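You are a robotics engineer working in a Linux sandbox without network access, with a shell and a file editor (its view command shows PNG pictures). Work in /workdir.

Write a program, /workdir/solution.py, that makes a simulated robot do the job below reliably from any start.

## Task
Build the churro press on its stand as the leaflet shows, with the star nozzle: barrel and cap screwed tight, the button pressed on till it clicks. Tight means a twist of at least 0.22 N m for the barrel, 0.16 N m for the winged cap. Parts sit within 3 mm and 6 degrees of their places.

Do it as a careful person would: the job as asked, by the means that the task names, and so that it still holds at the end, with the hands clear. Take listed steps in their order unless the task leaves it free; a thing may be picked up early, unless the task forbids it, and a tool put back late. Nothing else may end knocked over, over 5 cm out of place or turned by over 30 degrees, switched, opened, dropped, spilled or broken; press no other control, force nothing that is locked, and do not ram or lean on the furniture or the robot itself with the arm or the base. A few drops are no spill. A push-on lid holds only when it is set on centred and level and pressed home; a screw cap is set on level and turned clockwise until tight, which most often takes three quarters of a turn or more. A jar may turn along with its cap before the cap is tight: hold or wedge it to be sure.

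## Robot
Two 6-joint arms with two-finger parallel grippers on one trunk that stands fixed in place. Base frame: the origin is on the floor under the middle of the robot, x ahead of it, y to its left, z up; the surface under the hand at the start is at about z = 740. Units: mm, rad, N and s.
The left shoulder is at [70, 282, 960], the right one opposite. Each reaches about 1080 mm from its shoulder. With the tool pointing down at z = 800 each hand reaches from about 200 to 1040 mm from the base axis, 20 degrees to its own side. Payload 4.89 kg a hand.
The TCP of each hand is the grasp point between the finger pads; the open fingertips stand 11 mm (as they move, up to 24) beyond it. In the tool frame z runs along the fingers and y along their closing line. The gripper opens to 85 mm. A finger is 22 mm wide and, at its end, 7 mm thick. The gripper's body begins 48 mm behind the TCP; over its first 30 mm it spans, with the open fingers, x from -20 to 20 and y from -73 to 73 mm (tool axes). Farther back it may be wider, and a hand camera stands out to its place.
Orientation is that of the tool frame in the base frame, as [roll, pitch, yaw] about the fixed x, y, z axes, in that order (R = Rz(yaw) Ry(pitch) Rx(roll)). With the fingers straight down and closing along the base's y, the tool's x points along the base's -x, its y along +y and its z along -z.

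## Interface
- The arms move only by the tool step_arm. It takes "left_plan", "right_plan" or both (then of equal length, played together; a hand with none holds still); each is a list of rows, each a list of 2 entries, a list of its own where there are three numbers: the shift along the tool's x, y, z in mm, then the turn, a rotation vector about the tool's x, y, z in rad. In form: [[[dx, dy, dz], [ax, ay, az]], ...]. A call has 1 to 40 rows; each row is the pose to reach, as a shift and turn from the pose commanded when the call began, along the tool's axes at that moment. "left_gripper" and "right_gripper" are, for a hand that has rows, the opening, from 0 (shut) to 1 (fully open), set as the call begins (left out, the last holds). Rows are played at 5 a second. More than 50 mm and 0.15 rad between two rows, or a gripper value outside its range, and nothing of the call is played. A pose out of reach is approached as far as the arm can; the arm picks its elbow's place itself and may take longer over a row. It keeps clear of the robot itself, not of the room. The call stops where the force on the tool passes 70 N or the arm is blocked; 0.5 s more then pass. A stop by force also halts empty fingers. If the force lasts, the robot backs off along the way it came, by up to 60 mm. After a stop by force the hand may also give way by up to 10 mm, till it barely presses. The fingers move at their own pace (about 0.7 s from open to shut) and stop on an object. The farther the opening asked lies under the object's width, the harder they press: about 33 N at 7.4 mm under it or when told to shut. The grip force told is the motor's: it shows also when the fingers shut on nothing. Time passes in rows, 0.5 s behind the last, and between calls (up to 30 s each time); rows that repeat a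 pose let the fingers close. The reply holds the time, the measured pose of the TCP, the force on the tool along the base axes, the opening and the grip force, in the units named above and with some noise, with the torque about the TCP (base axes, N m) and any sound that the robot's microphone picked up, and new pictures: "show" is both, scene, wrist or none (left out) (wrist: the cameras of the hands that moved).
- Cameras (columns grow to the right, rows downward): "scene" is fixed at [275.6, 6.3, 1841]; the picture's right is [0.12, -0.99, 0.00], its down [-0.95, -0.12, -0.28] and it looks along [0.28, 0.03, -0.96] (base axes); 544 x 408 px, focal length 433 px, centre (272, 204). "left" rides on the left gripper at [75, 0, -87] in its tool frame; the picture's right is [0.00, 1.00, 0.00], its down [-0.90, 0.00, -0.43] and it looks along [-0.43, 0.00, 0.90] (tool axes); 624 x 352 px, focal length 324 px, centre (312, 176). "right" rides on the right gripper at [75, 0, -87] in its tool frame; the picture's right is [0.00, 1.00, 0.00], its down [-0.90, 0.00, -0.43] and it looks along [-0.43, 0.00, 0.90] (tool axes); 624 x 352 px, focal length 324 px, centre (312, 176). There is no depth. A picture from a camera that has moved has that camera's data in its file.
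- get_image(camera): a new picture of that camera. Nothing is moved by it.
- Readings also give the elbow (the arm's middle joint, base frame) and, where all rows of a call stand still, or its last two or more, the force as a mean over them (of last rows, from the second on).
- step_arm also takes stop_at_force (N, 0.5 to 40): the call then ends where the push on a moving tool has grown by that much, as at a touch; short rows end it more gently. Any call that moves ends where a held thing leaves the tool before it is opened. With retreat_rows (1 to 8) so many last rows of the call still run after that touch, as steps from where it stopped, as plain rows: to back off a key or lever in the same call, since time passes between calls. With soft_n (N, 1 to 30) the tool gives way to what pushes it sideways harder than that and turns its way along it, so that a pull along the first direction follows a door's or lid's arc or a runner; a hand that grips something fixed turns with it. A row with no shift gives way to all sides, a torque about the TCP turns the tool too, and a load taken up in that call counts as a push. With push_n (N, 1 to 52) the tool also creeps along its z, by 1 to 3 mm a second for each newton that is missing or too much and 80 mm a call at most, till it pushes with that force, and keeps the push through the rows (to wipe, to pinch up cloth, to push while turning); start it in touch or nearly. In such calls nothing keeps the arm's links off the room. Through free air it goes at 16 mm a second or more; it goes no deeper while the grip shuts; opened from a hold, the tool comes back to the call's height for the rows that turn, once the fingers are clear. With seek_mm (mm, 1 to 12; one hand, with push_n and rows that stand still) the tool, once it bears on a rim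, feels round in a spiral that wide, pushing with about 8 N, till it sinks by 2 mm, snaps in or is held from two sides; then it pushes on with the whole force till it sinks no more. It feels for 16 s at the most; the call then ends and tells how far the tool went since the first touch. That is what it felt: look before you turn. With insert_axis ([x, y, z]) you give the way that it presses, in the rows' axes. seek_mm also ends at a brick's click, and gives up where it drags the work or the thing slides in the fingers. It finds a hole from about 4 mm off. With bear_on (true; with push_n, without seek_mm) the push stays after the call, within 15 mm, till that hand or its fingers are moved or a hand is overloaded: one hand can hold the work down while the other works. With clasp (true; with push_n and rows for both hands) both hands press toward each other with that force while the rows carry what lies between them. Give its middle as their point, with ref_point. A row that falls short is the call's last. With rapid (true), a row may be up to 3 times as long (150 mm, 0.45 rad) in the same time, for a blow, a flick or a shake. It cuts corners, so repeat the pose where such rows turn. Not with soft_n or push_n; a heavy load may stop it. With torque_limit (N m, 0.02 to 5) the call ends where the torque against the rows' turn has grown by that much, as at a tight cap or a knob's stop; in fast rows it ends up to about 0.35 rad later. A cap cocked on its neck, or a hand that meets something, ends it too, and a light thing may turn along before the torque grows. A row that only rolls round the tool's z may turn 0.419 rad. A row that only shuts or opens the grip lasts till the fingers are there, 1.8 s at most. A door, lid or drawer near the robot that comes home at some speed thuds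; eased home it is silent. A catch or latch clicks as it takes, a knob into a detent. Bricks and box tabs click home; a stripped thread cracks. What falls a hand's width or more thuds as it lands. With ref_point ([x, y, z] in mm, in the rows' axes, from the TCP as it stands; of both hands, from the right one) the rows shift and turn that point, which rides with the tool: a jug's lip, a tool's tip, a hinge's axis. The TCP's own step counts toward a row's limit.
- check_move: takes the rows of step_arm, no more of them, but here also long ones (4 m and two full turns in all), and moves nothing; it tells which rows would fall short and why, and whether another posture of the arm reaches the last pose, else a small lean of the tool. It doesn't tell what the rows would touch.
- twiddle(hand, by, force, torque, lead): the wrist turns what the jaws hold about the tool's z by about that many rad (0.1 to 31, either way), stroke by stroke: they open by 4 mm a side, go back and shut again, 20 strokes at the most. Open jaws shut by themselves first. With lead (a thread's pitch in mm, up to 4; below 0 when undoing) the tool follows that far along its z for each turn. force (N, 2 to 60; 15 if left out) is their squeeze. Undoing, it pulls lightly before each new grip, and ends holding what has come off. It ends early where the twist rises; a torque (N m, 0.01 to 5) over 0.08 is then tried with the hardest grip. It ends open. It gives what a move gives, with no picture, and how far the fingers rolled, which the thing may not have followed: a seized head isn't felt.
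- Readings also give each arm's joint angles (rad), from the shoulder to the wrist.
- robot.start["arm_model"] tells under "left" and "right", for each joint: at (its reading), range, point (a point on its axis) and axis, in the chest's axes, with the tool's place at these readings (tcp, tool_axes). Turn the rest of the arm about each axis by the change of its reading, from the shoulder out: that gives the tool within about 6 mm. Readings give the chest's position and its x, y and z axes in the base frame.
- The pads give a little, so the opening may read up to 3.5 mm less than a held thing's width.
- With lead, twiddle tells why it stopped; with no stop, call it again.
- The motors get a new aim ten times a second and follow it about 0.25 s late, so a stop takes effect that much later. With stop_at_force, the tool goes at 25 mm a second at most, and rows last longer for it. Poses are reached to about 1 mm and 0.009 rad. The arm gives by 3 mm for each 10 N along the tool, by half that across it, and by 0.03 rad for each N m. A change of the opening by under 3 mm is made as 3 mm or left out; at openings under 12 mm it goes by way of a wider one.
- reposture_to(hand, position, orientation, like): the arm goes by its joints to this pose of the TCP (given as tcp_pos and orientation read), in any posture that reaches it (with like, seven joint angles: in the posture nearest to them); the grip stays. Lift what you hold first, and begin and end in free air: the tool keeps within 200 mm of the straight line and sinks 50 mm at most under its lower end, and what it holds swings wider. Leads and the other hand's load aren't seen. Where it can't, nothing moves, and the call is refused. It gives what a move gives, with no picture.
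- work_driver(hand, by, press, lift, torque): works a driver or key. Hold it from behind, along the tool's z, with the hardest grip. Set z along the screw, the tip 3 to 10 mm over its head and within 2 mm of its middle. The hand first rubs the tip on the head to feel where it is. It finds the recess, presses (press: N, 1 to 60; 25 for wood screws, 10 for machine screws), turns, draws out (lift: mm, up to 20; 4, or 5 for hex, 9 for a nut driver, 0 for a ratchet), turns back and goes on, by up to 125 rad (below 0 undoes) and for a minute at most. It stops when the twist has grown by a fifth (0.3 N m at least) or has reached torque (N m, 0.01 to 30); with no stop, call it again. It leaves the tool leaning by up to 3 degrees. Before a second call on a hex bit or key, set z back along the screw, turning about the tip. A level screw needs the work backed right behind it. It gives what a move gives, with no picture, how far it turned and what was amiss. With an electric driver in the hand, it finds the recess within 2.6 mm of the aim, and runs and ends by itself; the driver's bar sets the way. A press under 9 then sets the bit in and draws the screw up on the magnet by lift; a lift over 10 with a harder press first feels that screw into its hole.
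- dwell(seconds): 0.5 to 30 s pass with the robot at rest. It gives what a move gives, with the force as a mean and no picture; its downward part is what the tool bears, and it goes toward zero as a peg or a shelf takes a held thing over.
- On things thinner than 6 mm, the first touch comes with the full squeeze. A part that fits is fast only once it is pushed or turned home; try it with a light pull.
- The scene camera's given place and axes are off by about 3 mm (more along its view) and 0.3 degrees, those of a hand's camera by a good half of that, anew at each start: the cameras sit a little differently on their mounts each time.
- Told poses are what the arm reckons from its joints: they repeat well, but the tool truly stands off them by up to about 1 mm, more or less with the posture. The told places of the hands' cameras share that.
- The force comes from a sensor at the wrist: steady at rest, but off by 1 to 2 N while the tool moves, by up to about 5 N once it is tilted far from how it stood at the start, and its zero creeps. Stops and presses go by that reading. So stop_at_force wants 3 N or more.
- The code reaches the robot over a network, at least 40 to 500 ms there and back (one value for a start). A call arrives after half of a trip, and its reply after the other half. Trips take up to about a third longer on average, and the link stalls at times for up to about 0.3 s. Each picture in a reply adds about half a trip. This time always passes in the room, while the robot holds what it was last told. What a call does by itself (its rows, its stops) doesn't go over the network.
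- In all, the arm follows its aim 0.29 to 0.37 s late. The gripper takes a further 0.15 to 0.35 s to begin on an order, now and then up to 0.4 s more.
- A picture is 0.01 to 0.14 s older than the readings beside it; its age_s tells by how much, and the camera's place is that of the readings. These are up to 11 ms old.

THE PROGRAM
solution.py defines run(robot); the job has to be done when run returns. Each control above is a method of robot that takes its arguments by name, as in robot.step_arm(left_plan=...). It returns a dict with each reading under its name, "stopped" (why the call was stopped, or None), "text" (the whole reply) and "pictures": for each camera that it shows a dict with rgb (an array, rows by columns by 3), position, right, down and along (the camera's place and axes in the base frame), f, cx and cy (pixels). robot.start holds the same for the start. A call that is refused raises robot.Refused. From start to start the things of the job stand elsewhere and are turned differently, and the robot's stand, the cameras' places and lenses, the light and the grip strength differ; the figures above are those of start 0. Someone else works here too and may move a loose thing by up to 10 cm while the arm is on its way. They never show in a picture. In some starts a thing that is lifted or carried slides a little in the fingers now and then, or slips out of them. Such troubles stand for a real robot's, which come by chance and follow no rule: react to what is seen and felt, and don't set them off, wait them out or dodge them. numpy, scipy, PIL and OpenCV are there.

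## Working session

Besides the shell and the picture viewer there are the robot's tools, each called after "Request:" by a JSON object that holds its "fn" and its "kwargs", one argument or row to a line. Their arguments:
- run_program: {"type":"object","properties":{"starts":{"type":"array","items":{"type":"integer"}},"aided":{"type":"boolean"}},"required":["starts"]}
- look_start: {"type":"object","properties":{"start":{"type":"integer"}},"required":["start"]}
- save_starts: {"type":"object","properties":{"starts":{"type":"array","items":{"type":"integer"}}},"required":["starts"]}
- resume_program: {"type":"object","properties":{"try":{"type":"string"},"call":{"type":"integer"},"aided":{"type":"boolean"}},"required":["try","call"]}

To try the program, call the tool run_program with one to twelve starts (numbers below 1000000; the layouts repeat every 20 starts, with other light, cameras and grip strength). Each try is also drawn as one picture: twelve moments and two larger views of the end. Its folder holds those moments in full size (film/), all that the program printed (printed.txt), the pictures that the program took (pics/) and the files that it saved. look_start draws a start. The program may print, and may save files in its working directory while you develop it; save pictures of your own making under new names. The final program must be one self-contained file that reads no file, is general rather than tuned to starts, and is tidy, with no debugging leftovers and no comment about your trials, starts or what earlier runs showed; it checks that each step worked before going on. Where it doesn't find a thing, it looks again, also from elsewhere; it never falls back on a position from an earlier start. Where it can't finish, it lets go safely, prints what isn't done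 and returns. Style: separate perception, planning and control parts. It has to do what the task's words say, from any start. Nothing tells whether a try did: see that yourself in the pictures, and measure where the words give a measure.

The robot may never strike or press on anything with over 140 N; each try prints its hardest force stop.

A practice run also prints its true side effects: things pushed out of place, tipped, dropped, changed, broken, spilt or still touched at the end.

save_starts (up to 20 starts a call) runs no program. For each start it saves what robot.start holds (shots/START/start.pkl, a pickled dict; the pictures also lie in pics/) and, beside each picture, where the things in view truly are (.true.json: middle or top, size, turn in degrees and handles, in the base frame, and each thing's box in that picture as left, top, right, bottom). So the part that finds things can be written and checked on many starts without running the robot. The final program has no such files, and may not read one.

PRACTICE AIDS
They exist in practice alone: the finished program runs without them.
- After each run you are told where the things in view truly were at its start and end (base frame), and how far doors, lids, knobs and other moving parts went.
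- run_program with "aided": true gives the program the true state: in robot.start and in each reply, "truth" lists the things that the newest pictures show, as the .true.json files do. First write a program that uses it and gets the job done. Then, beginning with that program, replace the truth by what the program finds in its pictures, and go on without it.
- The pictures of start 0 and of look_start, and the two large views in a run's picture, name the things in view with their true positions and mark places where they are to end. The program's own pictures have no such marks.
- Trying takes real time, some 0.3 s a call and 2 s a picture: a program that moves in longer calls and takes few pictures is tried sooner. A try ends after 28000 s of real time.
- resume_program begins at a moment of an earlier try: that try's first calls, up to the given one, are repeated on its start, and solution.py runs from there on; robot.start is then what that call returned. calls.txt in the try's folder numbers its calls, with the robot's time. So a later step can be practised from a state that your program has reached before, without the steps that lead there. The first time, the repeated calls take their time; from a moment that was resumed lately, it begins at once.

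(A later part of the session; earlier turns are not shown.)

View /workdir/tmp/a.png

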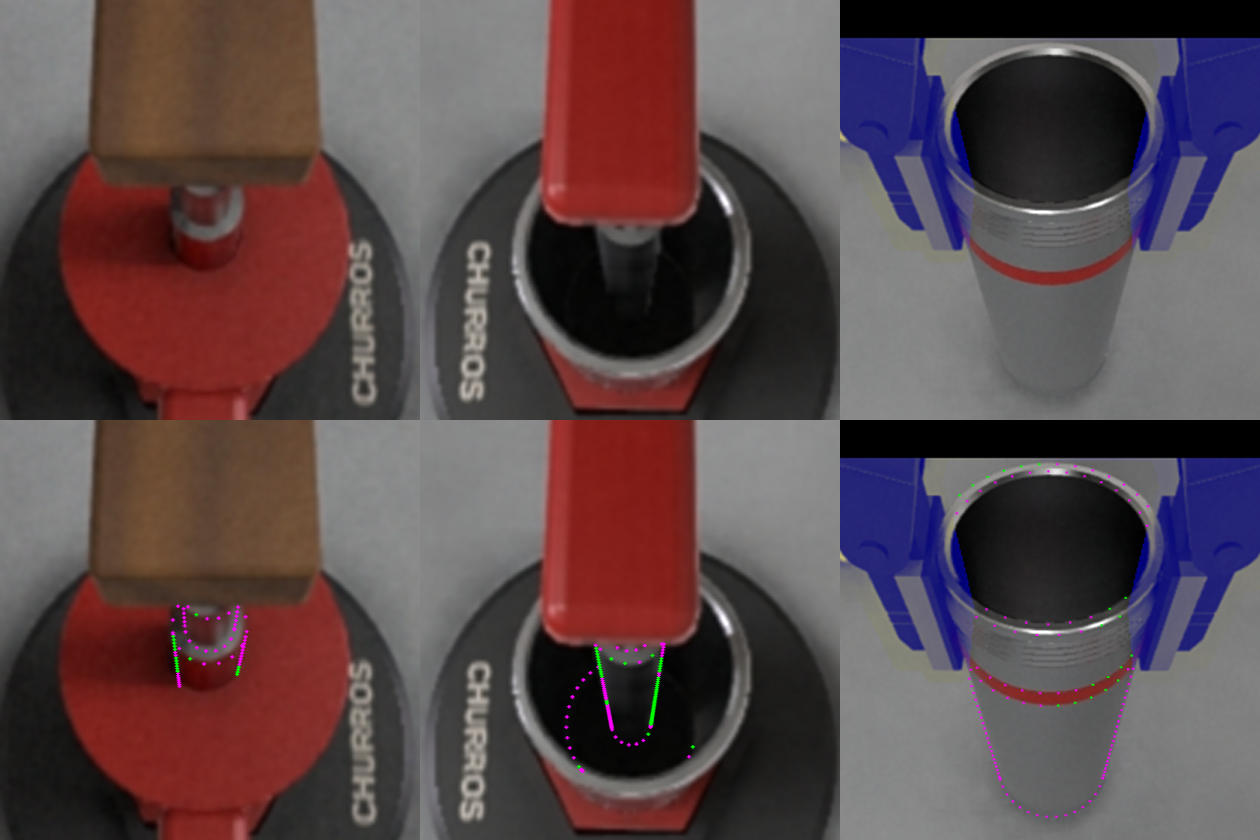

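```bash
cd /workdir && wc -l src/*.py dev/*.py && cat src/p1_shapes.py
```

```text
   341 src/p1_shapes.py
   195 src/p2a_view.py
   131 src/p2b_find.py
   115 src/p2c_scene.py
    77 src/p3a_kin.py
   286 src/p3b_plan.py
   110 src/p4_control.py
   301 src/p5_job.py
    69 dev/collect.py
    31 dev/darm.py
     9 dev/dd.py
    29 dev/dims.py
    82 dev/log.py
    48 dev/pv.py
    33 dev/rv.py
    28 dev/settle.py
     5 dev/show.py
    20 dev/t1.py
    21 dev/t2.py
    32 dev/t3.py
    45 dev/t4.py
    18 dev/t5.py
     9 dev/t6.py
    26 dev/tsearch.py
  2061 total
"""Build the churro press on its stand, in the order of the leaflet.

Units are mm, rad, N and N m. A pose is a 4 x 4 matrix. The frame of a part has its origin in
the middle of the part's underside and its z pointing up, as the part sits in the finished press.

The file has five sections: shapes, perception, planning, control and the job itself.
"""
from dataclasses import dataclass
from functools import lru_cache
from itertools import islice, product

import cv2
import numpy as np
from scipy import ndimage
from scipy.spatial.transform import Rotation

# ======================================================================================
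# Shapes: poses, solids, and the models of the parts and of the hand
# ======================================================================================

X, Y, Z = np.eye(3)
DEG = np.pi / 180
TABLE_GUESS = 740.0


def unit(v):
    return v / np.sqrt((v * v).sum(-1, keepdims=True) + 1e-18)


def wrap(angle, period=2 * np.pi):
    return (angle + period / 2) % period - period / 2


def turn(rotvec):
    """The pose that turns about the origin by a rotation vector."""
    pose = np.eye(4)
    pose[:3, :3] = cv2.Rodrigues(np.asarray(rotvec, float))[0]
    return pose


def shift(vector):
    pose = np.eye(4)
    pose[:3, 3] = vector
    return pose


def frame(origin, y_axis, z_axis):
    return np.vstack([np.column_stack([np.cross(y_axis, z_axis), y_axis, z_axis, origin]), [0, 0, 0, 1]])


def inverse(pose):
    back = np.eye(4)
    back[:3, :3] = pose[:3, :3].T
    back[:3, 3] = -pose[:3, 3] @ pose[:3, :3]
    return back


def place(pose, points):
    return np.asarray(points, float) @ pose[:3, :3].T + pose[:3, 3]


def rotvec_of(pose):
    return Rotation.from_matrix(pose[:3, :3]).as_rotvec()


def yaw_of(pose):
    return np.arctan2(pose[1, 0], pose[0, 0])


def tilt_of(pose):
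    return np.arccos(np.clip(pose[2, 2], -1, 1))


def upright(position, yaw=0.0):
    return shift(position) @ turn(Z * yaw)


def raised(pose, height):
    return shift(Z * height) @ pose


def nudged(pose, step, pivot):
    """The pose shifted by step[:3] and turned by step[3:] about the pivot."""
    return shift(pivot + step[:3]) @ turn(step[3:]) @ shift(-pivot) @ pose


def line_samples(a, b, spacing):
    """Points along a line that keep off its ends, with the line's direction at each."""
    count = max(1, int(np.linalg.norm(b - a) / spacing))
    points = a + np.outer((np.arange(count) + 0.5) / count, b - a)
    return points, np.tile(unit(b - a), (count, 1))


def side_and_ends(side, z, low, high):
    """Signed distance from a drawn-out outline, given the distance from that outline."""
    ends = np.maximum(low - z, z - high)
    return np.where((side > 0) & (ends > 0), np.hypot(side, ends), np.maximum(side, ends))


def nonzero(values):
    return np.where(np.abs(values) < 1e-9, 1e-9, values)


class Round:
    """A cylinder along z or, with another top radius, a cut cone."""

    def __init__(self, radius, low, high, colour=None, top_radius=None):
        self.radii = (radius, radius if top_radius is None else top_radius)
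        self.slope = (self.radii[1] - radius) / (high - low)
        self.low, self.high, self.colour = low, high, colour
        self.corners = np.vstack([self.rim(end, 24)[0] for end in (0, 1)])

    def rim(self, end, count):
        a = np.arange(count) * 2 * np.pi / count
        r, z = self.radii[end], (self.low, self.high)[end]
        return (np.column_stack([r * np.cos(a), r * np.sin(a), np.full(count, z)]),
                np.column_stack([-np.sin(a), np.cos(a), np.zeros(count)]))

    def distance(self, p):
        side = np.hypot(p[..., 0], p[..., 1]) - np.interp(p[..., 2], (self.low, self.high), self.radii)
        return side_and_ends(side, p[..., 2], self.low, self.high)

    def side_crossings(self, p, way):
        """How far along each ray it meets the side, were that endless."""
        radius, growth = self.radii[0] + self.slope * (p[:, 2] - self.low), self.slope * way[:, 2]
        a = nonzero(way[:, 0] ** 2 + way[:, 1] ** 2 - growth ** 2)
        b = (p[:, :2] * way[:, :2]).sum(1) - radius * growth
        root = np.sqrt(np.maximum(b ** 2 - a * (p[:, 0] ** 2 + p[:, 1] ** 2 - radius ** 2), 0))
        return np.column_stack([(-b - root) / a, (-b + root) / a])

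    def edges(self, spacing):
        return [self.rim(end, max(16, int(2 * np.pi * self.radii[end] / spacing))) for end in (0, 1)]

    def outline(self, eye, spacing):
        """The two lines along which the side turns away from an eye."""
        reach, radius = np.hypot(eye[0], eye[1]), self.radii[0]
        if reach < radius + 1 or self.slope:
            return []
        angles = np.arctan2(eye[1], eye[0]) + np.array([-1, 1]) * np.arccos(radius / reach)
        feet = radius * np.column_stack([np.cos(angles), np.sin(angles), [0, 0]])
        return [line_samples(f + self.low * Z, f + self.high * Z, spacing) for f in feet]


class Prism:
    """A convex, anticlockwise polygon drawn out along z."""

    def __init__(self, outline, low, high, colour=None):
        self.base = np.column_stack([outline, np.zeros(len(outline))])
        self.low, self.high, self.colour = low, high, colour
        self.normals = unit(np.cross(np.roll(self.base, -1, 0) - self.base, Z))
        self.offsets = (self.normals * self.base).sum(1)
        self.corners = np.vstack([self.base + low * Z, self.base + high * Z])

    def distance(self, p):
        return side_and_ends((p @ self.normals.T - self.offsets).max(-1), p[..., 2], self.low, self.high)

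    def side_crossings(self, p, way):
        """How far along each ray it enters and leaves the sides, were they endless."""
        closing = nonzero(way @ self.normals.T)
        steps = (self.offsets - p @ self.normals.T) / closing
        return np.column_stack([np.where(closing < 0, steps, -1e6).max(1), np.where(closing > 0, steps, 1e6).min(1)])

    def edges(self, spacing):
        low, high = np.split(self.corners, 2)
        pairs = [*zip(low, np.roll(low, 1, 0)), *zip(high, np.roll(high, 1, 0)), *zip(low, high)]
        return [line_samples(a, b, spacing) for a, b in pairs]

    def outline(self, eye, spacing):
        return []


def polygon(sides, across_flats, low, high, colour=None, phase=0.0):
    """A regular prism, one flat of which faces along x."""
    a = phase + (np.arange(sides) + 0.5) * 2 * np.pi / sides
    radius = across_flats / 2 / np.cos(np.pi / sides)
    return Prism(radius * np.column_stack([np.cos(a), np.sin(a)]), low, high, colour)


def block(length, width, low, high, colour=None, middle=(0, 0)):
    signs = np.array([[1, 1], [-1, 1], [-1, -1], [1, -1]])
    return Prism(signs * [length / 2, width / 2] + middle, low, high, colour)


class Part:
    """A rigid thing: solids less holes. It is looked for by the colour of its first solid.

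    `period` is the turn about z after which it looks the same (0 for a round thing). `tips` are
    the turns, besides none, after which it can rest on a level surface.
    """

    def __init__(self, name, solids, holes=(), period=0.0, tips=(), spacing=3.0):
        self.name, self.solids, self.holes = name, solids, holes
        self.period, self.spacing = period, spacing
        self.corners = np.vstack([s.corners for s in solids])
        self.key_corners = np.vstack([s.corners for s in solids if s.colour == solids[0].colour])
        self.middle = (self.corners.min(0) + self.corners.max(0)) / 2
        self.radius = np.linalg.norm(self.corners - self.middle, axis=1).max()
        self.height = self.corners[:, 2].max()
        self.levels = np.unique([(s.low, s.high) for s in (*solids, *holes)])
        self.rests = [self.resting(turn(t)) for t in (np.zeros(3), *tips)]
        self.edge_points, self.edge_directions = self.on_surface(lambda s: s.edges(spacing))
        self.skin, self.skin_colours = self.skin_samples()

    def resting(self, pose, level=0.0):
        """The pose, raised or lowered until the part's lowest point lies at the level."""
        return raised(pose, level - place(pose, self.corners)[:, 2].min())

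    def distance(self, p):
        """Signed distance of points in the part's frame from its surface."""
        d = np.min([s.distance(p) for s in self.solids], 0)
        for hole in self.holes:
            d = np.maximum(d, -hole.distance(p))
        return d

    def on_surface(self, samples_of):
        """Samples of every solid and hole, without those that are buried or cut away."""
        points, directions = [np.empty((0, 3))], [np.empty((0, 3))]
        for shape in (*self.solids, *self.holes):
            rivals = self.holes if shape in self.holes else (*self.solids, *self.holes)
            for p, d in samples_of(shape):
                probe = np.column_stack([p[:, :2], np.clip(p[:, 2], shape.low + 0.05, shape.high - 0.05)])
                keep = np.ones(len(p), bool)
                for rival in rivals:
                    keep &= rival.distance(probe) > -0.01 if rival is not shape else True
                points.append(p[keep])
                directions.append(d[keep])
        points, directions = np.vstack(points), np.vstack(directions)
        once = np.unique(points.round(2), axis=0, return_index=True)[1]
        return points[once], directions[once]

    def skin_samples(self, per_solid=120):
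        """Points strewn over the outer surface, with the colour at each."""
        random = np.random.default_rng(0)
        points, colours = [], []
        for solid in self.solids:
            p = random.uniform(solid.corners.min(0) - 1, solid.corners.max(0) + 1, (60000, 3))
            depth = solid.distance(p)
            p = p[(depth > 0) & (depth < 0.3) & (self.distance(p) > 0)]
            for hole in self.holes:
                p = p[hole.distance(p) > 1]
            points.append(p[:per_solid])
            colours += [solid.colour] * len(points[-1])
        return np.vstack(points), np.array(colours)

    def edges_from(self, eye):
        """Points and directions of all edges and outlines, hidden or not, for an eye."""
        points, directions = self.on_surface(lambda s: s.outline(eye, self.spacing))
        return np.vstack([self.edge_points, points]), np.vstack([self.edge_directions, directions])

    def hides(self, points, eye):
        """Whether the part lies between each point and the eye, all in the part's frame."""
        way, length = unit(eye - points), np.linalg.norm(eye - points, axis=1)[:, None]
        steps = [s.side_crossings(points, way) for s in (*self.solids, *self.holes)]
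        steps.append((self.levels - points[:, 2:]) / nonzero(way[:, 2:]))
        steps = np.sort(np.clip(np.hstack(steps), 0, length), 1)
        halfway = (steps[:, 1:] + steps[:, :-1]) / 2
        depth = self.distance(points[:, None] + way[:, None] * halfway[..., None])
        return (depth < -0.05).any(1)


ON_SIDE, OVER = Y * np.pi / 2, Y * np.pi


def nozzle(name, colour, holes, period):
    return Part(name, [Round(23, 0, 10, colour)], holes, period, tips=[ON_SIDE], spacing=2.5)


STAND = Part("stand", [Round(70, 13, 16, "black", 66), Round(70, 0, 13, "black"), polygon(6, 70.3, 16, 26, "black")],
             [polygon(6, 57, 16, 24.5), polygon(6, 60, 24.5, 26)], period=60 * DEG, spacing=4.0)
RING = Part("nozzle ring", [polygon(6, 56, 0, 28, "red")], [Round(24, 4, 28), Round(15, 0, 4)],
            period=60 * DEG, tips=[OVER, ON_SIDE])
STAR = nozzle("star nozzle", "yellow", [polygon(3, 9.8, 0, 10, phase=a) for a in (0, np.pi)], 60 * DEG)
SEAL = Part("seal", [Round(23, 0, 5, "white")], [Round(17.5, 0, 5)])
SEAL.rests.append(shift(Z * 12))  # on its wooden rest
BARREL = Part("barrel", [Round(23.5, 102, 108, "red"), Round(23.5, 0, 102, "steel"), Round(23.5, 108, 130, "steel")],
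              [Round(21, 0, 130)], tips=[ON_SIDE, OVER], spacing=4.0)
PLUNGER = Part("plunger", [Round(19.8, 0, 15, "black"), Round(6, 15, 168, "steel"), Round(4, 168, 193, "steel")],
               tips=[Y * 95 * DEG])
CAP = Part("winged cap", [Round(27.5, 0, 17.7, "red"), block(115.3, 14.8, 10.3, 16.1, "red")],
           [Round(6.5, 12, 17.7), Round(24, 0, 12)], period=np.pi, tips=[OVER, X * np.pi / 2])
HANDLE = Part("wooden handle", [block(103.3, 23.6, 0, 15.8, "wood")], [Round(4.7, 0, 15.8)],
              period=np.pi, tips=[X * np.pi / 2])
BUTTON = Part("button", [Round(12, 0, 12.3, "black"), Round(12, 12.3, 16, "black", 8)], [Round(4.3, 0, 10)],
              tips=[OVER, ON_SIDE], spacing=1.5)
SEAL_REST = Part("seal rest", [block(68, 12, 0, 12, "wood")], period=np.pi)
ROUND_NOZZLE = nozzle("round nozzle", "green", [Round(6, 0, 10)], 0.0)
SQUARE_NOZZLE = nozzle("square nozzle", "blue", [polygon(4, 11, 0, 10)], 90 * DEG)

# The leaflet is a board that leans back; its origin is the dark disc of its view from above.
LEAFLET = Part("leaflet", [Round(34, 0, 0.1, "black"), block(420, 300, -2, 0, "white", middle=(-126, 103))],
               period=2 * np.pi, spacing=8.0)
LEAFLET.rests = [LEAFLET.resting(turn(X * 60 * DEG), 2.0)]

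PRESS = (STAND, RING, STAR, SEAL, BARREL, PLUNGER, CAP, HANDLE, BUTTON)
BYSTANDERS = (SEAL_REST, ROUND_NOZZLE, SQUARE_NOZZLE)
# Height of each part's underside over the table in the finished press.
SEAT = {STAND: 0, RING: 16, STAR: 20, SEAL: 30, BARREL: 35, PLUNGER: 35, CAP: 153, HANDLE: 203, BUTTON: 219}
# The part whose axis each one is centred on as it goes in.
GOES_ON = {RING: STAND, STAR: RING, SEAL: RING, BARREL: RING, PLUNGER: BARREL, CAP: BARREL, HANDLE: PLUNGER, BUTTON: PLUNGER}
KEYED = (RING, CAP, HANDLE)  # the parts whose turn about that axis matters

FULL_GAP = 85.0
PALM = 48.0  # the gripper's body begins this far behind the TCP


def fingertip(gap):
    """How far the fingertips, which move on an arc, stand beyond the TCP."""
    return np.sqrt(57.15 ** 2 - (gap / 2 - 4.9) ** 2) - 32.5


def finger_pieces(gap):
    """Convex pieces of the fingers and their links, each as 8 corners in the tool frame."""
    tip, face = fingertip(gap), gap / 2
    sections = [  # half width along x, then the (y, z) corners
        (11, [(face, tip), (face + 7.5, tip), (face + 7.5, tip - 38), (face, tip - 38)]),
        (11, [(face + 7, tip - 6), (face + 14, tip - 6), (face + 14, tip - 42), (face + 7, tip - 42)]),
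        (15, [(face + 1, tip - 38), (face + 32, tip - 42), (face + 32, tip - 56), (face + 1, tip - 52)]),
        (20, [(face + 1, tip - 42), (face + 14, tip - 46), (24, -84), (4, -70)]),
        (9, [(face + 18, tip - 44), (face + 32, tip - 44), (68, tip - 100), (40, tip - 100)])]
    return [np.array([(x, side * y, z) for x in (-half, half) for y, z in corners])
            for side in (-1, 1) for half, corners in sections]


def body_pieces():
    """The gripper's body and the camera, in the same form as the finger pieces."""
    sections = [((-20, 20), [(-24, -PALM), (24, -PALM), (43, -100), (-43, -100)]),
                ((62, 99), [(-19, -80), (19, -80), (19, -116), (-19, -116)])]
    return [np.array([(x, y, z) for x in xs for y, z in corners]) for xs, corners in sections]


class FingerEdges:
    """The sharp, straight edges of the open fingers, which their camera always sees."""
    middle, radius = np.zeros(3), 0.0
    LINES = [((11, 49.42, -25.2), (11, 49.42, 6.9)), ((11, 44.29, -25.2), (11, 44.29, 6.9)),
             ((11, 44.8, -26.19), (11, 48.9, -26.19)), ((11, 44.8, 7.86), (11, 48.9, 7.86)),
             ((-11, 42.81, -14.2), (-11, 42.81, 3.9))]

    def edges_from(self, eye):
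        lines = [np.array(line) * [1, side, 1] for line in self.LINES for side in (-1, 1)]
        samples = [line_samples(a, b, np.linalg.norm(b - a) / 16.5) for a, b in lines]
        return tuple(np.vstack(column) for column in zip(*samples))
```

```bash
cd /workdir && cat src/p2a_view.py src/p2b_find.py
```

```text
# ======================================================================================
# Perception: pictures, and the fit of a part's model to them
# ======================================================================================

PAINTS = {  # hue, how far it may be off (both in degrees), and the least saturation
    "red": (-3, 16, 0.25), "wood": (26, 12, 0.25), "yellow": (48, 11, 0.4), "green": (125, 35, 0.2), "blue": (218, 22, 0.35)}


class View:
    """One picture, with its colours given relative to the grey table."""

    def __init__(self, picture, mount, tool=np.eye(4), gap=None):
        self.tool, self.pose = tool, tool @ mount
        self.eye, self.back = self.pose[:3, 3], inverse(self.pose)
        self.f, self.centre = picture["f"], np.array([picture["cx"], picture["cy"]]) - 0.5
        rgb = cv2.GaussianBlur(np.asarray(picture["rgb"], np.float32), (0, 0), 0.7)
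        self.clear = np.zeros(rgb.shape[:2], np.uint8)
        self.clear[2:-2, 2:-2] = 1
        if gap is not None:
            self.mask_gripper(gap)
        self.colour = rgb / self.table_colour(rgb)
        self.slopes = [cv2.Sobel(self.colour, -1, dx, 1 - dx, scale=1 / 8) for dx in (1, 0)]
        self.light = cv2.blur(self.colour.mean(2), (5, 5))
        self.masks = self.colour_masks()

    def mask_gripper(self, gap):
        for piece in finger_pieces(gap) + body_pieces()[:1]:
            self.blot(self.clear, place(self.tool, piece), 4)

    def hull(self, corners):
        return cv2.convexHull(np.clip(self.project(corners), -3000, 3000).astype(np.float32))

    def blot(self, mask, corners, margin):
        """Clear the mask where a convex body is, and a margin of pixels round it."""
        hull = np.round(self.hull(corners)).astype(np.int32)
        cv2.fillConvexPoly(mask, hull, 0)
        cv2.polylines(mask, [hull], True, 0, 2 * margin)

    def table_colour(self, rgb):
        pixels = rgb[self.clear > 0][::7] + 1
        level = pixels.mean(1)
        bright = pixels[level > np.percentile(level, 40)]
        return np.median(bright / bright.mean(1, keepdims=True), 0) * np.percentile(level, 60)

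    def colour_masks(self):
        hue, saturation, _ = cv2.split(cv2.cvtColor(self.colour + 0.01, cv2.COLOR_RGB2HSV))
        masks = {name: (np.abs(wrap(hue - middle, 360)) < span) & (saturation > least)
                 for name, (middle, span, least) in PAINTS.items()}
        grey = self.colour.mean(2)
        coarse = np.where(self.clear > 0, grey, 1.0)[::6, ::6]
        around = cv2.medianBlur(np.clip(coarse * 80, 0, 255).astype(np.uint8), 13).astype(np.float32) / 80
        around = cv2.resize(around, grey.shape[::-1])
        masks["steel"] = saturation < 0.27
        masks["black"] = masks["steel"] & (grey < 0.56 * np.maximum(around, 0.9))
        masks["white"] = masks["steel"] & (grey > 1.17 * np.minimum(around, 1.0))
        masks["bright"] = masks["steel"] & (grey > 1.17 * around)
        masks["plain"] = (saturation < 0.16) & (grey > 0.55)
        return masks

    def project(self, points):
        q = place(self.back, points)
        return self.centre + self.f * q[..., :2] / np.maximum(q[..., 2:], 5)

    def on_level(self, pixel, z):
        """Where the ray through a pixel meets a level plane."""
        ray = self.pose[:3, :3] @ np.append((pixel - self.centre) / self.f, 1)
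        return self.eye + ray * (z - self.eye[2]) / min(ray[2], -1e-3)

    def at(self, image, pixels):
        """An image's values at the nearest pixels, or at the nearest border."""
        column, row = np.clip(np.round(pixels), 0, np.array(self.clear.shape[::-1]) - 1).astype(int).T
        return image[row, column]

    def shows(self, points, things):
        """Whether each point is in the picture and hidden by neither the gripper nor a thing."""
        shown, eye = self.at(self.clear, self.project(points)) > 0, self.eye
        rays = unit(points - eye)
        for part, pose in things:
            middle = place(pose, part.middle) - eye
            near = shown & (middle @ middle - (rays @ middle) ** 2 < part.radius ** 2)
            if near.any():
                back = inverse(pose)
                shown[near] = ~part.hides(place(back, points[near]), place(back, eye))
        return shown

    def edge_profiles(self, pixels, normals, span):
        """Offset and contrast of the edge, if any, at each whole step along each normal."""
        steps = np.arange(-span - 1, span + 2)
        grid = (pixels[:, None] + normals[:, None] * steps[:, None]).astype(np.float32)
        gx, gy = (cv2.remap(g, grid[..., 0], grid[..., 1], cv2.INTER_CUBIC) for g in self.slopes)
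        nx, ny = normals.T[:, :, None, None].astype(np.float32)
        across, along = (np.sqrt((g * g).sum(2)) for g in (gx * nx + gy * ny, gx * ny - gy * nx))
        before, here, after = across[:, :-2], across[:, 1:-1], across[:, 2:]
        peak = (here >= before) & (here > after)
        offsets = steps[1:-1] + peak * 0.5 * (after - before) / np.maximum(2 * here - before - after, 1e-6)
        light = cv2.remap(self.light, grid[:, 1:-1, 0], grid[:, 1:-1, 1], cv2.INTER_LINEAR)
        return offsets, peak * np.maximum(here - 1.5 * along[:, 1:-1] - 0.008, 0) / (light + 0.2)


class Trace:
    """The edges of a part that one view should show."""
    FAIR_CONTRAST = 0.04

    def __init__(self, part, pose, view, others):
        points, directions = part.edges_from(place(inverse(pose), view.eye))
        shown = view.shows(place(pose, points), [(part, pose), *others])
        self.view, self.points, self.directions = view, points[shown], directions[shown]

    def profiles(self, pose, span):
        """Each sample's place, the pixels that it moves by per mm, and the edges across it."""
        view, points = self.view, place(pose, self.points)
        pixels = view.project(points)
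        tangents = view.project(points + 0.1 * self.directions @ pose[:3, :3].T) - pixels
        normals = unit(tangents) @ np.array([[0, 1], [-1, 0]])
        q = place(view.back, points)
        slopes = np.column_stack([normals, -(normals * q[:, :2]).sum(1) / q[:, 2]]) * view.f / q[:, 2:]
        return points, slopes @ view.pose[:3, :3].T, *view.edge_profiles(pixels, normals, span)

    def match(self, pose, reach):
        """As profiles, but with the offset and the weight of each sample's likeliest edge."""
        points, slopes, offsets, contrast = self.profiles(pose, int(reach + 1.9))
        best = np.arange(len(points)), np.argmax(np.sqrt(contrast) * np.exp(-(offsets / reach) ** 2), 1)
        offsets, contrast = offsets[best], contrast[best]
        return points, slopes, offsets, contrast / (contrast + self.FAIR_CONTRAST) / (1 + (offsets / (0.6 * reach)) ** 2) ** 2


def traces_of(part, pose, views, others):
    return [t for t in (Trace(part, pose, view, others) for view in views) if len(t.points) > 5]


def vote(part, pose, views, others, freedoms, span=14):
    """The pose, moved by that mix of the freedoms (rows of six) which lays most edges on edges.

    A freedom's length is the most that may be taken of it.
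    """
    pivot, rows, votes = place(pose, part.middle), [], []
    for trace in traces_of(part, pose, views, others):
        points, slopes, _, contrast = trace.profiles(pose, span)
        rows.append(motion_rows(points, slopes, pivot) @ np.transpose(freedoms))
        votes.append(ndimage.convolve1d(contrast / (contrast + Trace.FAIR_CONTRAST), [0.6, 1, 0.6], mode="constant"))
    if not rows:
        return pose
    skip = sum(map(len, rows)) // 250 + 1
    rows, votes = np.vstack(rows)[::skip], np.pad(np.vstack(votes)[::skip], ((0, 0), (1, 1)))
    pixels = np.maximum(np.percentile(np.abs(rows), 90, axis=0), 1e-3)
    grids = [np.linspace(-1, 1, 2 * int(min(p, span - 3) / 1.3) + 1) * min(1, (span - 3) / p) * (p > 1.3) for p in pixels]
    mixes = np.stack(np.meshgrid(*grids), -1).reshape(-1, len(grids))
    columns = np.clip(np.rint(mixes @ rows.T).astype(int) + span + 1, 0, 2 * span + 2)
    tally = votes[np.arange(len(rows)), columns].sum(1) * (1 - 0.03 * (mixes ** 2).sum(1))
    return nudged(pose, mixes[np.argmax(tally)] @ np.array(freedoms), pivot)


def motion_rows(points, slopes, pivot):
    return np.hstack([slopes, np.cross(points - pivot, slopes)])


def fit(part, pose, views, slack, others=(), reaches=(2.5, 2, 1.5, 1, 1, 1), axes=np.eye(3)):
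    """The pose near the given one at which the part's edges best lie on those in the views.

    `slack` is how far the pose may be off, as three shifts and three turns along the `axes`.
    `reaches` are the distances, in pixels, over which edges are matched round by round.
    """
    prior = np.kron(np.eye(2), axes.T) / np.array(slack)[:, None]
    moved, traces = np.zeros(6), []
    for count, reach in enumerate(reaches):
        if count % 2 == 0:
            traces = traces_of(part, pose, views, others)
        pivot = place(pose, part.middle)
        matrix, vector = prior.T @ prior, -prior.T @ prior @ moved
        for trace in traces:
            points, slopes, offsets, weight = trace.match(pose, reach)
            rows = motion_rows(points, slopes, pivot)
            matrix += rows.T @ (rows * weight[:, None]) / reach
            vector += rows.T @ (offsets * weight) / reach
        step = np.linalg.solve(matrix, vector)
        moved += step
        pose = nudged(pose, step[:6], pivot)
    return pose


def told_mount(picture, tool):
    """The camera's pose in the tool frame, as the robot tells it."""
    down, along = unit(np.array(picture["down"])), unit(np.array(picture["along"]))
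    return inverse(tool) @ frame(picture["position"], unit(down - along * (down @ along)), along)


def true_mount(pictures, mount):
    """The camera's pose in the tool frame as the open fingers show it, and how well they match."""
    fingers, pose, views = FingerEdges(), np.eye(4), [View(picture, mount) for picture in pictures]
    for _ in range(2):
        pose = vote(fingers, pose, views, (), np.diag([4, 4, 8, 0, 0, 0])[:3], span=24)
    pose = fit(fingers, pose, views, (3, 3, 3, 0.003, 0.003, 0.003), reaches=(3, 2, 2, 1.5, 1, 1, 1, 1))
    return inverse(pose) @ mount, np.mean([t.match(pose, 1)[3].mean() for t in traces_of(fingers, pose, views, ())] or [0])


RESTING = (30, 30, 1.0, 0.005, 0.005, 1.0)
PROPPED = (30, 30, 8.0, 0.25, 0.25, 1.0)
JITTER = (1.0, 1.0, 0.5, 0.005, 0.005, 0.02)
UPRIGHT_BONUS = 0.015


def paint_match(part, pose, view, shown):
    """The share of the shown skin that has its proper colour, each colour counting alike."""
    pixels, colours = view.project(place(pose, part.skin[shown])), part.skin_colours[shown]
    return np.mean([view.at(view.masks[c], pixels[colours == c]).mean() for c in set(colours)] or [0])


def agreement(part, pose, view, others=()):
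    """How well one view bears out a pose, from 0 to about 0.7, and how much of the part it shows."""
    facing = ~part.hides(part.skin, place(inverse(pose), view.eye))
    shown = facing & view.shows(place(pose, part.skin), others)
    share = shown.sum() / max(facing.sum(), 1)
    trace = Trace(part, pose, view, others) if share > 0.15 else None
    if trace is None or len(trace.points) <= 5:
        return 0.0, 0.0
    return trace.match(pose, 1.2)[3].mean() * min(1.0, 0.15 + 1.1 * paint_match(part, pose, view, shown)), share


def joint_agreement(part, pose, views, others):
    """The agreement over several views, each of which may be slightly off."""
    total = weight = 0.0
    for view in views:
        own = fit(part, pose, [view], JITTER, others, (3, 1.5)) if len(views) > 1 else pose
        score, share = agreement(part, own, view, others)
        total, weight = total + score * share ** 2, weight + share ** 2
    return total / (weight + 0.2)


def patches(part, view, others, table):
    """Outlines of the patches on a plain ground that have the colour and about the size of the part."""
    colour, size = part.solids[0].colour, np.ptp(part.key_corners, axis=0).max()
    free = view.clear.copy()
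    for other, pose in others:
        for solid in other.solids:
            if solid.colour == colour or other is LEAFLET:
                view.blot(free, place(pose, solid.corners), 2)
    mask = free * view.masks["bright" if colour == "white" else colour]
    cleanings = (cv2.MORPH_CLOSE, cv2.MORPH_OPEN) if part in (PLUNGER, BUTTON) else (cv2.MORPH_CLOSE,)
    masks = [cv2.morphologyEx(mask, cleaning, np.ones((3, 3))) for cleaning in cleanings]
    for contour in (c for m in masks for c in cv2.findContours(m, cv2.RETR_EXTERNAL, cv2.CHAIN_APPROX_NONE)[0]):
        middle, sides, _ = cv2.minAreaRect(contour)
        spot = view.on_level(np.array(middle), table)
        length = max(sides) * place(view.back, spot)[2] / view.f
        if len(contour) > 10 and on_table(spot) and 0.4 * size < length < 1.5 * size + 25:
            rim = contour[:, 0] + 6 * unit(contour[:, 0] - np.array(middle))
            if view.at(view.masks["plain"], rim).mean() > 0.3 or any(
                    other is STAND and np.linalg.norm(pose[:3, 3] - spot) < 100 for other, pose in others):
                yield cv2.convexHull(contour.astype(np.float32))


def on_table(point):
    return 150 < point[0] < 1300 and abs(point[1]) < 750


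def suggestions(part, view, patch, others, table):
    """Resting poses in which the part would look like the patch, each with a rough score."""
    key, pixel = part.solids[0].corners.mean(0), np.array(cv2.minAreaRect(patch)[0])
    spot, area = view.on_level(pixel, table), cv2.contourArea(patch)
    levels = [table] + [table + SEAT[RING] for other, pose in others
                        if other is STAND and np.linalg.norm(pose[:3, 3] - spot) < STAND.radius + 20]
    for rest, level in product(part.rests, levels):
        period = part.period if abs(rest[2, 2]) > 0.99 else 2 * np.pi
        count = max(1, int(np.ceil(period * min(part.radius, 200) / 14)))
        ranked = []
        for yaw in np.arange(count) * period / count:
            pose = upright(Z * level, yaw) @ rest
            seen = place(pose, key)
            pose[:3, 3] += view.on_level(pixel, seen[2]) - seen
            corners = part.key_corners
            if part is BARREL:
                corners = corners[~part.hides(corners, place(inverse(pose), view.eye))]
            if len(corners) < 3 or (part is LEAFLET and pose[0, 2] > -0.5):
                continue
            hull = view.hull(place(pose, corners))
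            own, miss = cv2.contourArea(hull), pixel - cv2.minAreaRect(hull)[0]
            if not 0.25 * own < area < 2.5 * own:
                continue
            pose[:3, 3] += view.on_level(pixel + miss, seen[2]) - view.on_level(pixel, seen[2])
            hull += miss.astype(np.float32)
            common = cv2.intersectConvexConvex(hull, patch)[0]
            shown = view.at(view.clear, view.project(place(pose, part.skin))) > 0
            ranked.append((common / (own + area - common) * paint_match(part, pose, view, shown), pose))
        yield from sorted(ranked, key=lambda pair: -pair[0])[:1 if count < 12 else 4]


def alike(part, a, b, distance=6.0):
    """Whether two poses of a part are about the same."""
    twist = abs(wrap(yaw_of(inverse(a) @ b), part.period)) if part.period else 0.0
    return (np.linalg.norm(place(a, part.middle) - place(b, part.middle)) < distance
            and a[:3, 2] @ b[:3, 2] > np.cos(10 * DEG) and twist < 10 * DEG)


def best_spin(part, pose, views, others):
    """The pose, turned about its z until the part's edges match best."""
    def match(spun):
        return sum(trace.match(spun, 1.5)[3].sum() for trace in traces)

    traces = traces_of(part, pose, views, others)
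    return max((pose @ turn(Z * spin) for spin in np.arange(-0.5, 0.5, 1 / 40) * part.period), key=match)


def settle(part, pose, views, others, slack=RESTING, scope=15):
    """The fit of a part that lies about as the pose says."""
    turning = 0.15 * (part.period > 0 or abs(pose[2, 2]) < 0.9)
    freedoms = np.diag([scope, scope, 0, 0, 0, turning])[[0, 1, 5]]
    pose = fit(part, vote(part, pose, views, others, freedoms), views, slack, others)
    if part is STAND:  # its outline tells nothing of how it is turned
        pose = fit(part, best_spin(part, pose, views, others), views, slack, others)
    return pose


def search(part, views, others, table, guesses=(), tries=12):
    """The pose of a part that the views bear out best, and its agreement."""
    leads = [(score, pose, view) for view in views for patch in patches(part, view, others, table)
             for score, pose in suggestions(part, view, patch, others, table) if score > 0.25]
    poses, tried = [settle(part, guess, views, others) for guess in guesses], []
    for _, pose, view in sorted(leads, key=lambda lead: -lead[0]):
        if len(tried) < tries and not any(alike(part, pose, p) for p in tried):
            tried.append(pose)
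            pose = settle(part, pose, [view], others)
            if agreement(part, pose, view, others)[0] > 0.15 and not any(alike(part, pose, p, 2) for p in poses):
                poses.append(fit(part, pose, views, RESTING, others, (4, 3, 2, 1.5)) if len(views) > 1 else pose)
    scored = [(pose, joint_agreement(part, pose, views, others)) for pose in poses]
    return max(scored, key=lambda pair: pair[1] + UPRIGHT_BONUS * pair[0][2, 2], default=(None, 0.0))
```

```bash
cd /workdir && cat src/p2c_scene.py src/p3a_kin.py
```

```text
def like(pose, earlier, period):
    """The pose, spun by whole periods (by any angle, for period 0) to be nearest to an earlier one."""
    if pose[:3, 2] @ earlier[:3, 2] < 0.95:
        return pose
    spin = yaw_of(inverse(pose) @ earlier)
    return pose @ turn(Z * (spin - (wrap(spin, period) if period else 0)))


class Scene:
    """Where each thing was last seen, and which parts the press has so far."""
    SEARCH_ORDER = (LEAFLET, STAND, STAR, ROUND_NOZZLE, SQUARE_NOZZLE, CAP, RING, HANDLE, BARREL, PLUNGER, BUTTON, SEAL)
    SEEN = 0.2  # the least agreement that counts as a sighting

    def __init__(self):
        self.table = TABLE_GUESS
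        self.poses, self.built = {}, [STAND]

    def things(self, *but):
        return [(part, pose) for part, pose in self.poses.items() if part not in but]

    def missing(self):
        return [part for part in self.SEARCH_ORDER if part not in self.poses]

    def note(self, part, pose):
        """Record a pose. What is built on the stand goes along with it."""
        if part in self.poses:
            pose = like(pose, self.poses[part], part.period)
            for rider in self.built[1:] if part is STAND else ():
                self.poses[rider] = pose @ inverse(self.poses[STAND]) @ self.poses[rider]
        self.poses[part] = pose

    def find(self, part, views):
        """Look for a part anywhere in the views."""
        guesses = [self.poses[part]] if part in self.poses else []
        others = self.things(*self.built) if part is STAND else self.things(part)
        pose, score = search(part, views, others, self.table, guesses)
        if score > self.SEEN:
            self.note(part, pose)
            if part is SEAL and abs(pose[2, 3] - self.table - SEAL_REST.height) < 3:
                self.find_rest(views)
        return score > self.SEEN

    def take_stock(self, views):
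        """Look for everything whose place isn't known."""
        for part in self.missing():
            if self.find(part, views) and part is STAND:
                self.read_lettering(views)

    def find_rest(self, views):
        """Look for the wooden rest under the seal."""
        guesses = [upright([*self.poses[SEAL][:2, 3], self.table], yaw) for yaw in np.arange(12) * 15 * DEG]
        pose, score = search(SEAL_REST, views, self.things(SEAL_REST), self.table, guesses, tries=0)
        if score > self.SEEN / 2:
            self.poses[SEAL_REST] = pose

    def read_lettering(self, views):
        """Turn the stand's frame so that its x runs along the white lettering on it."""
        strip = np.array(list(product(np.arange(-24, 25, 2), np.arange(-60, -49, 2), [16.1])))

        def brightness(pose):
            points = place(pose, strip)
            greys = [v.at(v.light, v.project(points))[v.shows(points, self.things())] for v in views]
            return np.concatenate([*greys, [0]]).mean()

        self.poses[STAND] = max((self.poses[STAND] @ turn(Z * k * STAND.period) for k in range(6)), key=brightness)

    def seat(self, part):
        """Where a part belongs. Cap and handle lie along the lettering, as in the leaflet."""
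        base, guide = self.poses[STAND], self.poses[CAP if part is HANDLE else STAND]
        return upright([*self.poses[GOES_ON[part]][:2, 3], base[2, 3] + SEAT[part]], yaw_of(guide))

    def top(self):
        """The height of the press so far."""
        return self.poses[STAND][2, 3] + max(SEAT[part] + part.height for part in self.built)

    def measure_press(self, parts, view, held):
        """Measure closely where the stand is, and then each of these parts on it."""
        for part in (STAND, *parts):
            others = [*self.things(part), *held]
            slack = (10, 10, 2.0 if part is STAND else 0.3, 0.002, 0.002, 0.2)
            pose = settle(part, self.poses[part], [view], others, slack, 10 if part is STAND else 3)
            if agreement(part, pose, view, others)[0] < self.SEEN:
                return False
            self.note(part, pose)
        return True

    def measure_on_press(self, part, view, heights):
        """Look for a part that was set on the press, at about one of these heights over its seat."""
        others, seat = self.things(part), self.seat(part)
        turns = [0.0] if part not in self.poses else [yaw_of(self.poses[part]) - yaw_of(seat)]
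        freedoms = np.diag([4, 4, 0, 0, 0, 0.15 * (part.period > 0)])[[0, 1, 5]]
        starts = [vote(part, raised(seat, h) @ turn(Z * t), [view], others, freedoms) for h in heights for t in turns]
        poses = [fit(part, start, [view], (3, 3, 2, 0.03, 0.03, 0.3), others) for start in starts]
        pose, score = max(((p, agreement(part, p, view, others)[0]) for p in poses), key=lambda pair: pair[1])
        if score > self.SEEN:
            self.poses[part] = pose
        return score > self.SEEN

    def sits(self, part, pose, height):
        """Whether a pose has the part upright on its axis, and at most so high over its seat."""
        offset = pose[:3, 3] - self.seat(part)[:3, 3]
        return np.hypot(offset[0], offset[1]) < 2.5 and -3 < offset[2] < height and tilt_of(pose) < 5 * DEG


def measure_in_hand(part, in_hand, view, others):
    """The pose of a held part in the tool frame, or None if it isn't about where it was."""
    axes, pose = view.tool[:3, :3], view.tool @ in_hand
    lever = np.cross(axes[:, 1], place(pose, part.middle) - view.tool[:3, 3] - 12 * axes[:, 2])
    freedoms = [np.r_[4 * axes[:, 0], 0, 0, 0], np.r_[6 * axes[:, 2], 0, 0, 0], 0.12 * np.r_[lever, axes[:, 1]]]
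    slack = (3, 1, 3, 0.01, 0.05, 0.03)
    poses = [fit(part, start, [view], slack, others, axes=axes) for start in (pose, vote(part, pose, [view], others, freedoms, 20))]
    pose, score = max(((p, agreement(part, p, view, others)[0]) for p in poses), key=lambda pair: pair[1])
    return inverse(view.tool) @ pose if score > Scene.SEEN else None


# ======================================================================================
# Planning: reach, clearance, paths and grasps
# ======================================================================================

class Kinematics:
    """Closed-form model of one arm in its working posture: elbow up, wrist pointing outward."""
    TWIST_LIMIT = 168 * DEG
    STRETCH_MARGIN = 10.0

    def __init__(self, model, chest):
        point, axis = np.array(model["point"]) + chest, np.array(model["axis"])

        def span(a, b):
            return np.linalg.norm(np.cross(point[b] - point[a], axis[1]))

        self.base = point[0]
        self.upper, self.fore = span(1, 3), span(3, 4)
        self.side_offset = (point[6] - point[0]) @ axis[1]
        self.wrist_offset = abs((point[6] - point[5]) @ axis[5])
        self.tool_length = abs((np.array(model["tcp"]) + chest - point[5]) @ axis[6])

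    def wrist(self, position, approach):
        """The wrist's middle, the normal of the arm's plane and the wrist's outward axis."""
        middle = position - self.tool_length * approach
        out = middle - self.base
        radius = np.maximum(np.hypot(out[..., 0], out[..., 1]), abs(self.side_offset) + 1)
        azimuth = np.arctan2(out[..., 1], out[..., 0]) - np.arcsin(self.side_offset / radius)
        normal = np.stack([-np.sin(azimuth), np.cos(azimuth), np.zeros_like(azimuth)], -1)
        return middle, normal, unit(np.cross(approach, normal))

    def twist(self, poses):
        """Angle of the last joint, anticlockwise from behind the tool; 0 with the camera inward."""
        _, _, outward = self.wrist(poses[..., :3, 3], poses[..., :3, 2])
        return np.arctan2((outward * poses[..., :3, 1]).sum(-1) * -1, -(outward * poses[..., :3, 0]).sum(-1))

    def pose(self, position, approach, twist):
        _, _, outward = self.wrist(position, approach)
        ahead = np.cos(twist) * outward + np.sin(twist) * np.cross(outward, approach)
        return frame(position, np.cross(ahead, approach), approach)

    def joints(self, poses):
        """Places of the elbow and the three wrist joints, and whether each pose is in reach."""
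        approach = poses[:, :3, 2]
        third, normal, outward = self.wrist(poses[:, :3, 3], approach)
        second = third - self.wrist_offset * outward
        first = second - self.side_offset * normal
        stretch = np.linalg.norm(first - self.base, axis=1)
        along = unit(first - self.base)
        foot = (self.upper ** 2 - self.fore ** 2 + stretch ** 2) / (2 * stretch)
        rise = np.sqrt(np.maximum(self.upper ** 2 - foot ** 2, 0))
        elbow = self.base + along * foot[:, None] + np.cross(along, normal) * rise[:, None]
        ahead = (np.cross(normal, Z) * (first - self.base)).sum(1)
        reached = ((stretch < self.upper + self.fore - self.STRETCH_MARGIN) & (ahead > 120)
                   & (np.abs((approach * normal).sum(1)) < 0.92) & (np.abs(self.twist(poses)) < self.TWIST_LIMIT))
        return (elbow, first, second, third), reached

    def reaches(self, *poses):
        return self.joints(np.array(poses))[1].all()

    def blend(self, start, end, share):
        """A pose on the straight way from start to end that keeps the last joint in its range."""
        mix = start * (1 - share) + end * share
        return self.pose(mix[:3, 3], unit(mix[:3, 2]), self.twist(start) * (1 - share) + self.twist(end) * share)

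    def between(self, start, end, step, angle_step):
        """Poses from after start to end, no farther apart than the steps."""
        swing = np.arccos(np.clip(start[:3, 2] @ end[:3, 2], -1, 1))
        count = int(np.ceil(max(np.linalg.norm(end[:3, 3] - start[:3, 3]) / step, swing / angle_step, 1e-6)))
        while True:
            poses = [self.blend(start, end, share) for share in np.arange(count + 1) / count]
            cosine = min((np.trace(a[:3, :3].T @ b[:3, :3]) - 1) / 2 for a, b in zip(poses, poses[1:]))
            excess = np.arccos(np.clip(cosine, -1, 1)) / angle_step
            if excess <= 1:
                return poses[1:]
            count = int(count * excess) + 1
```

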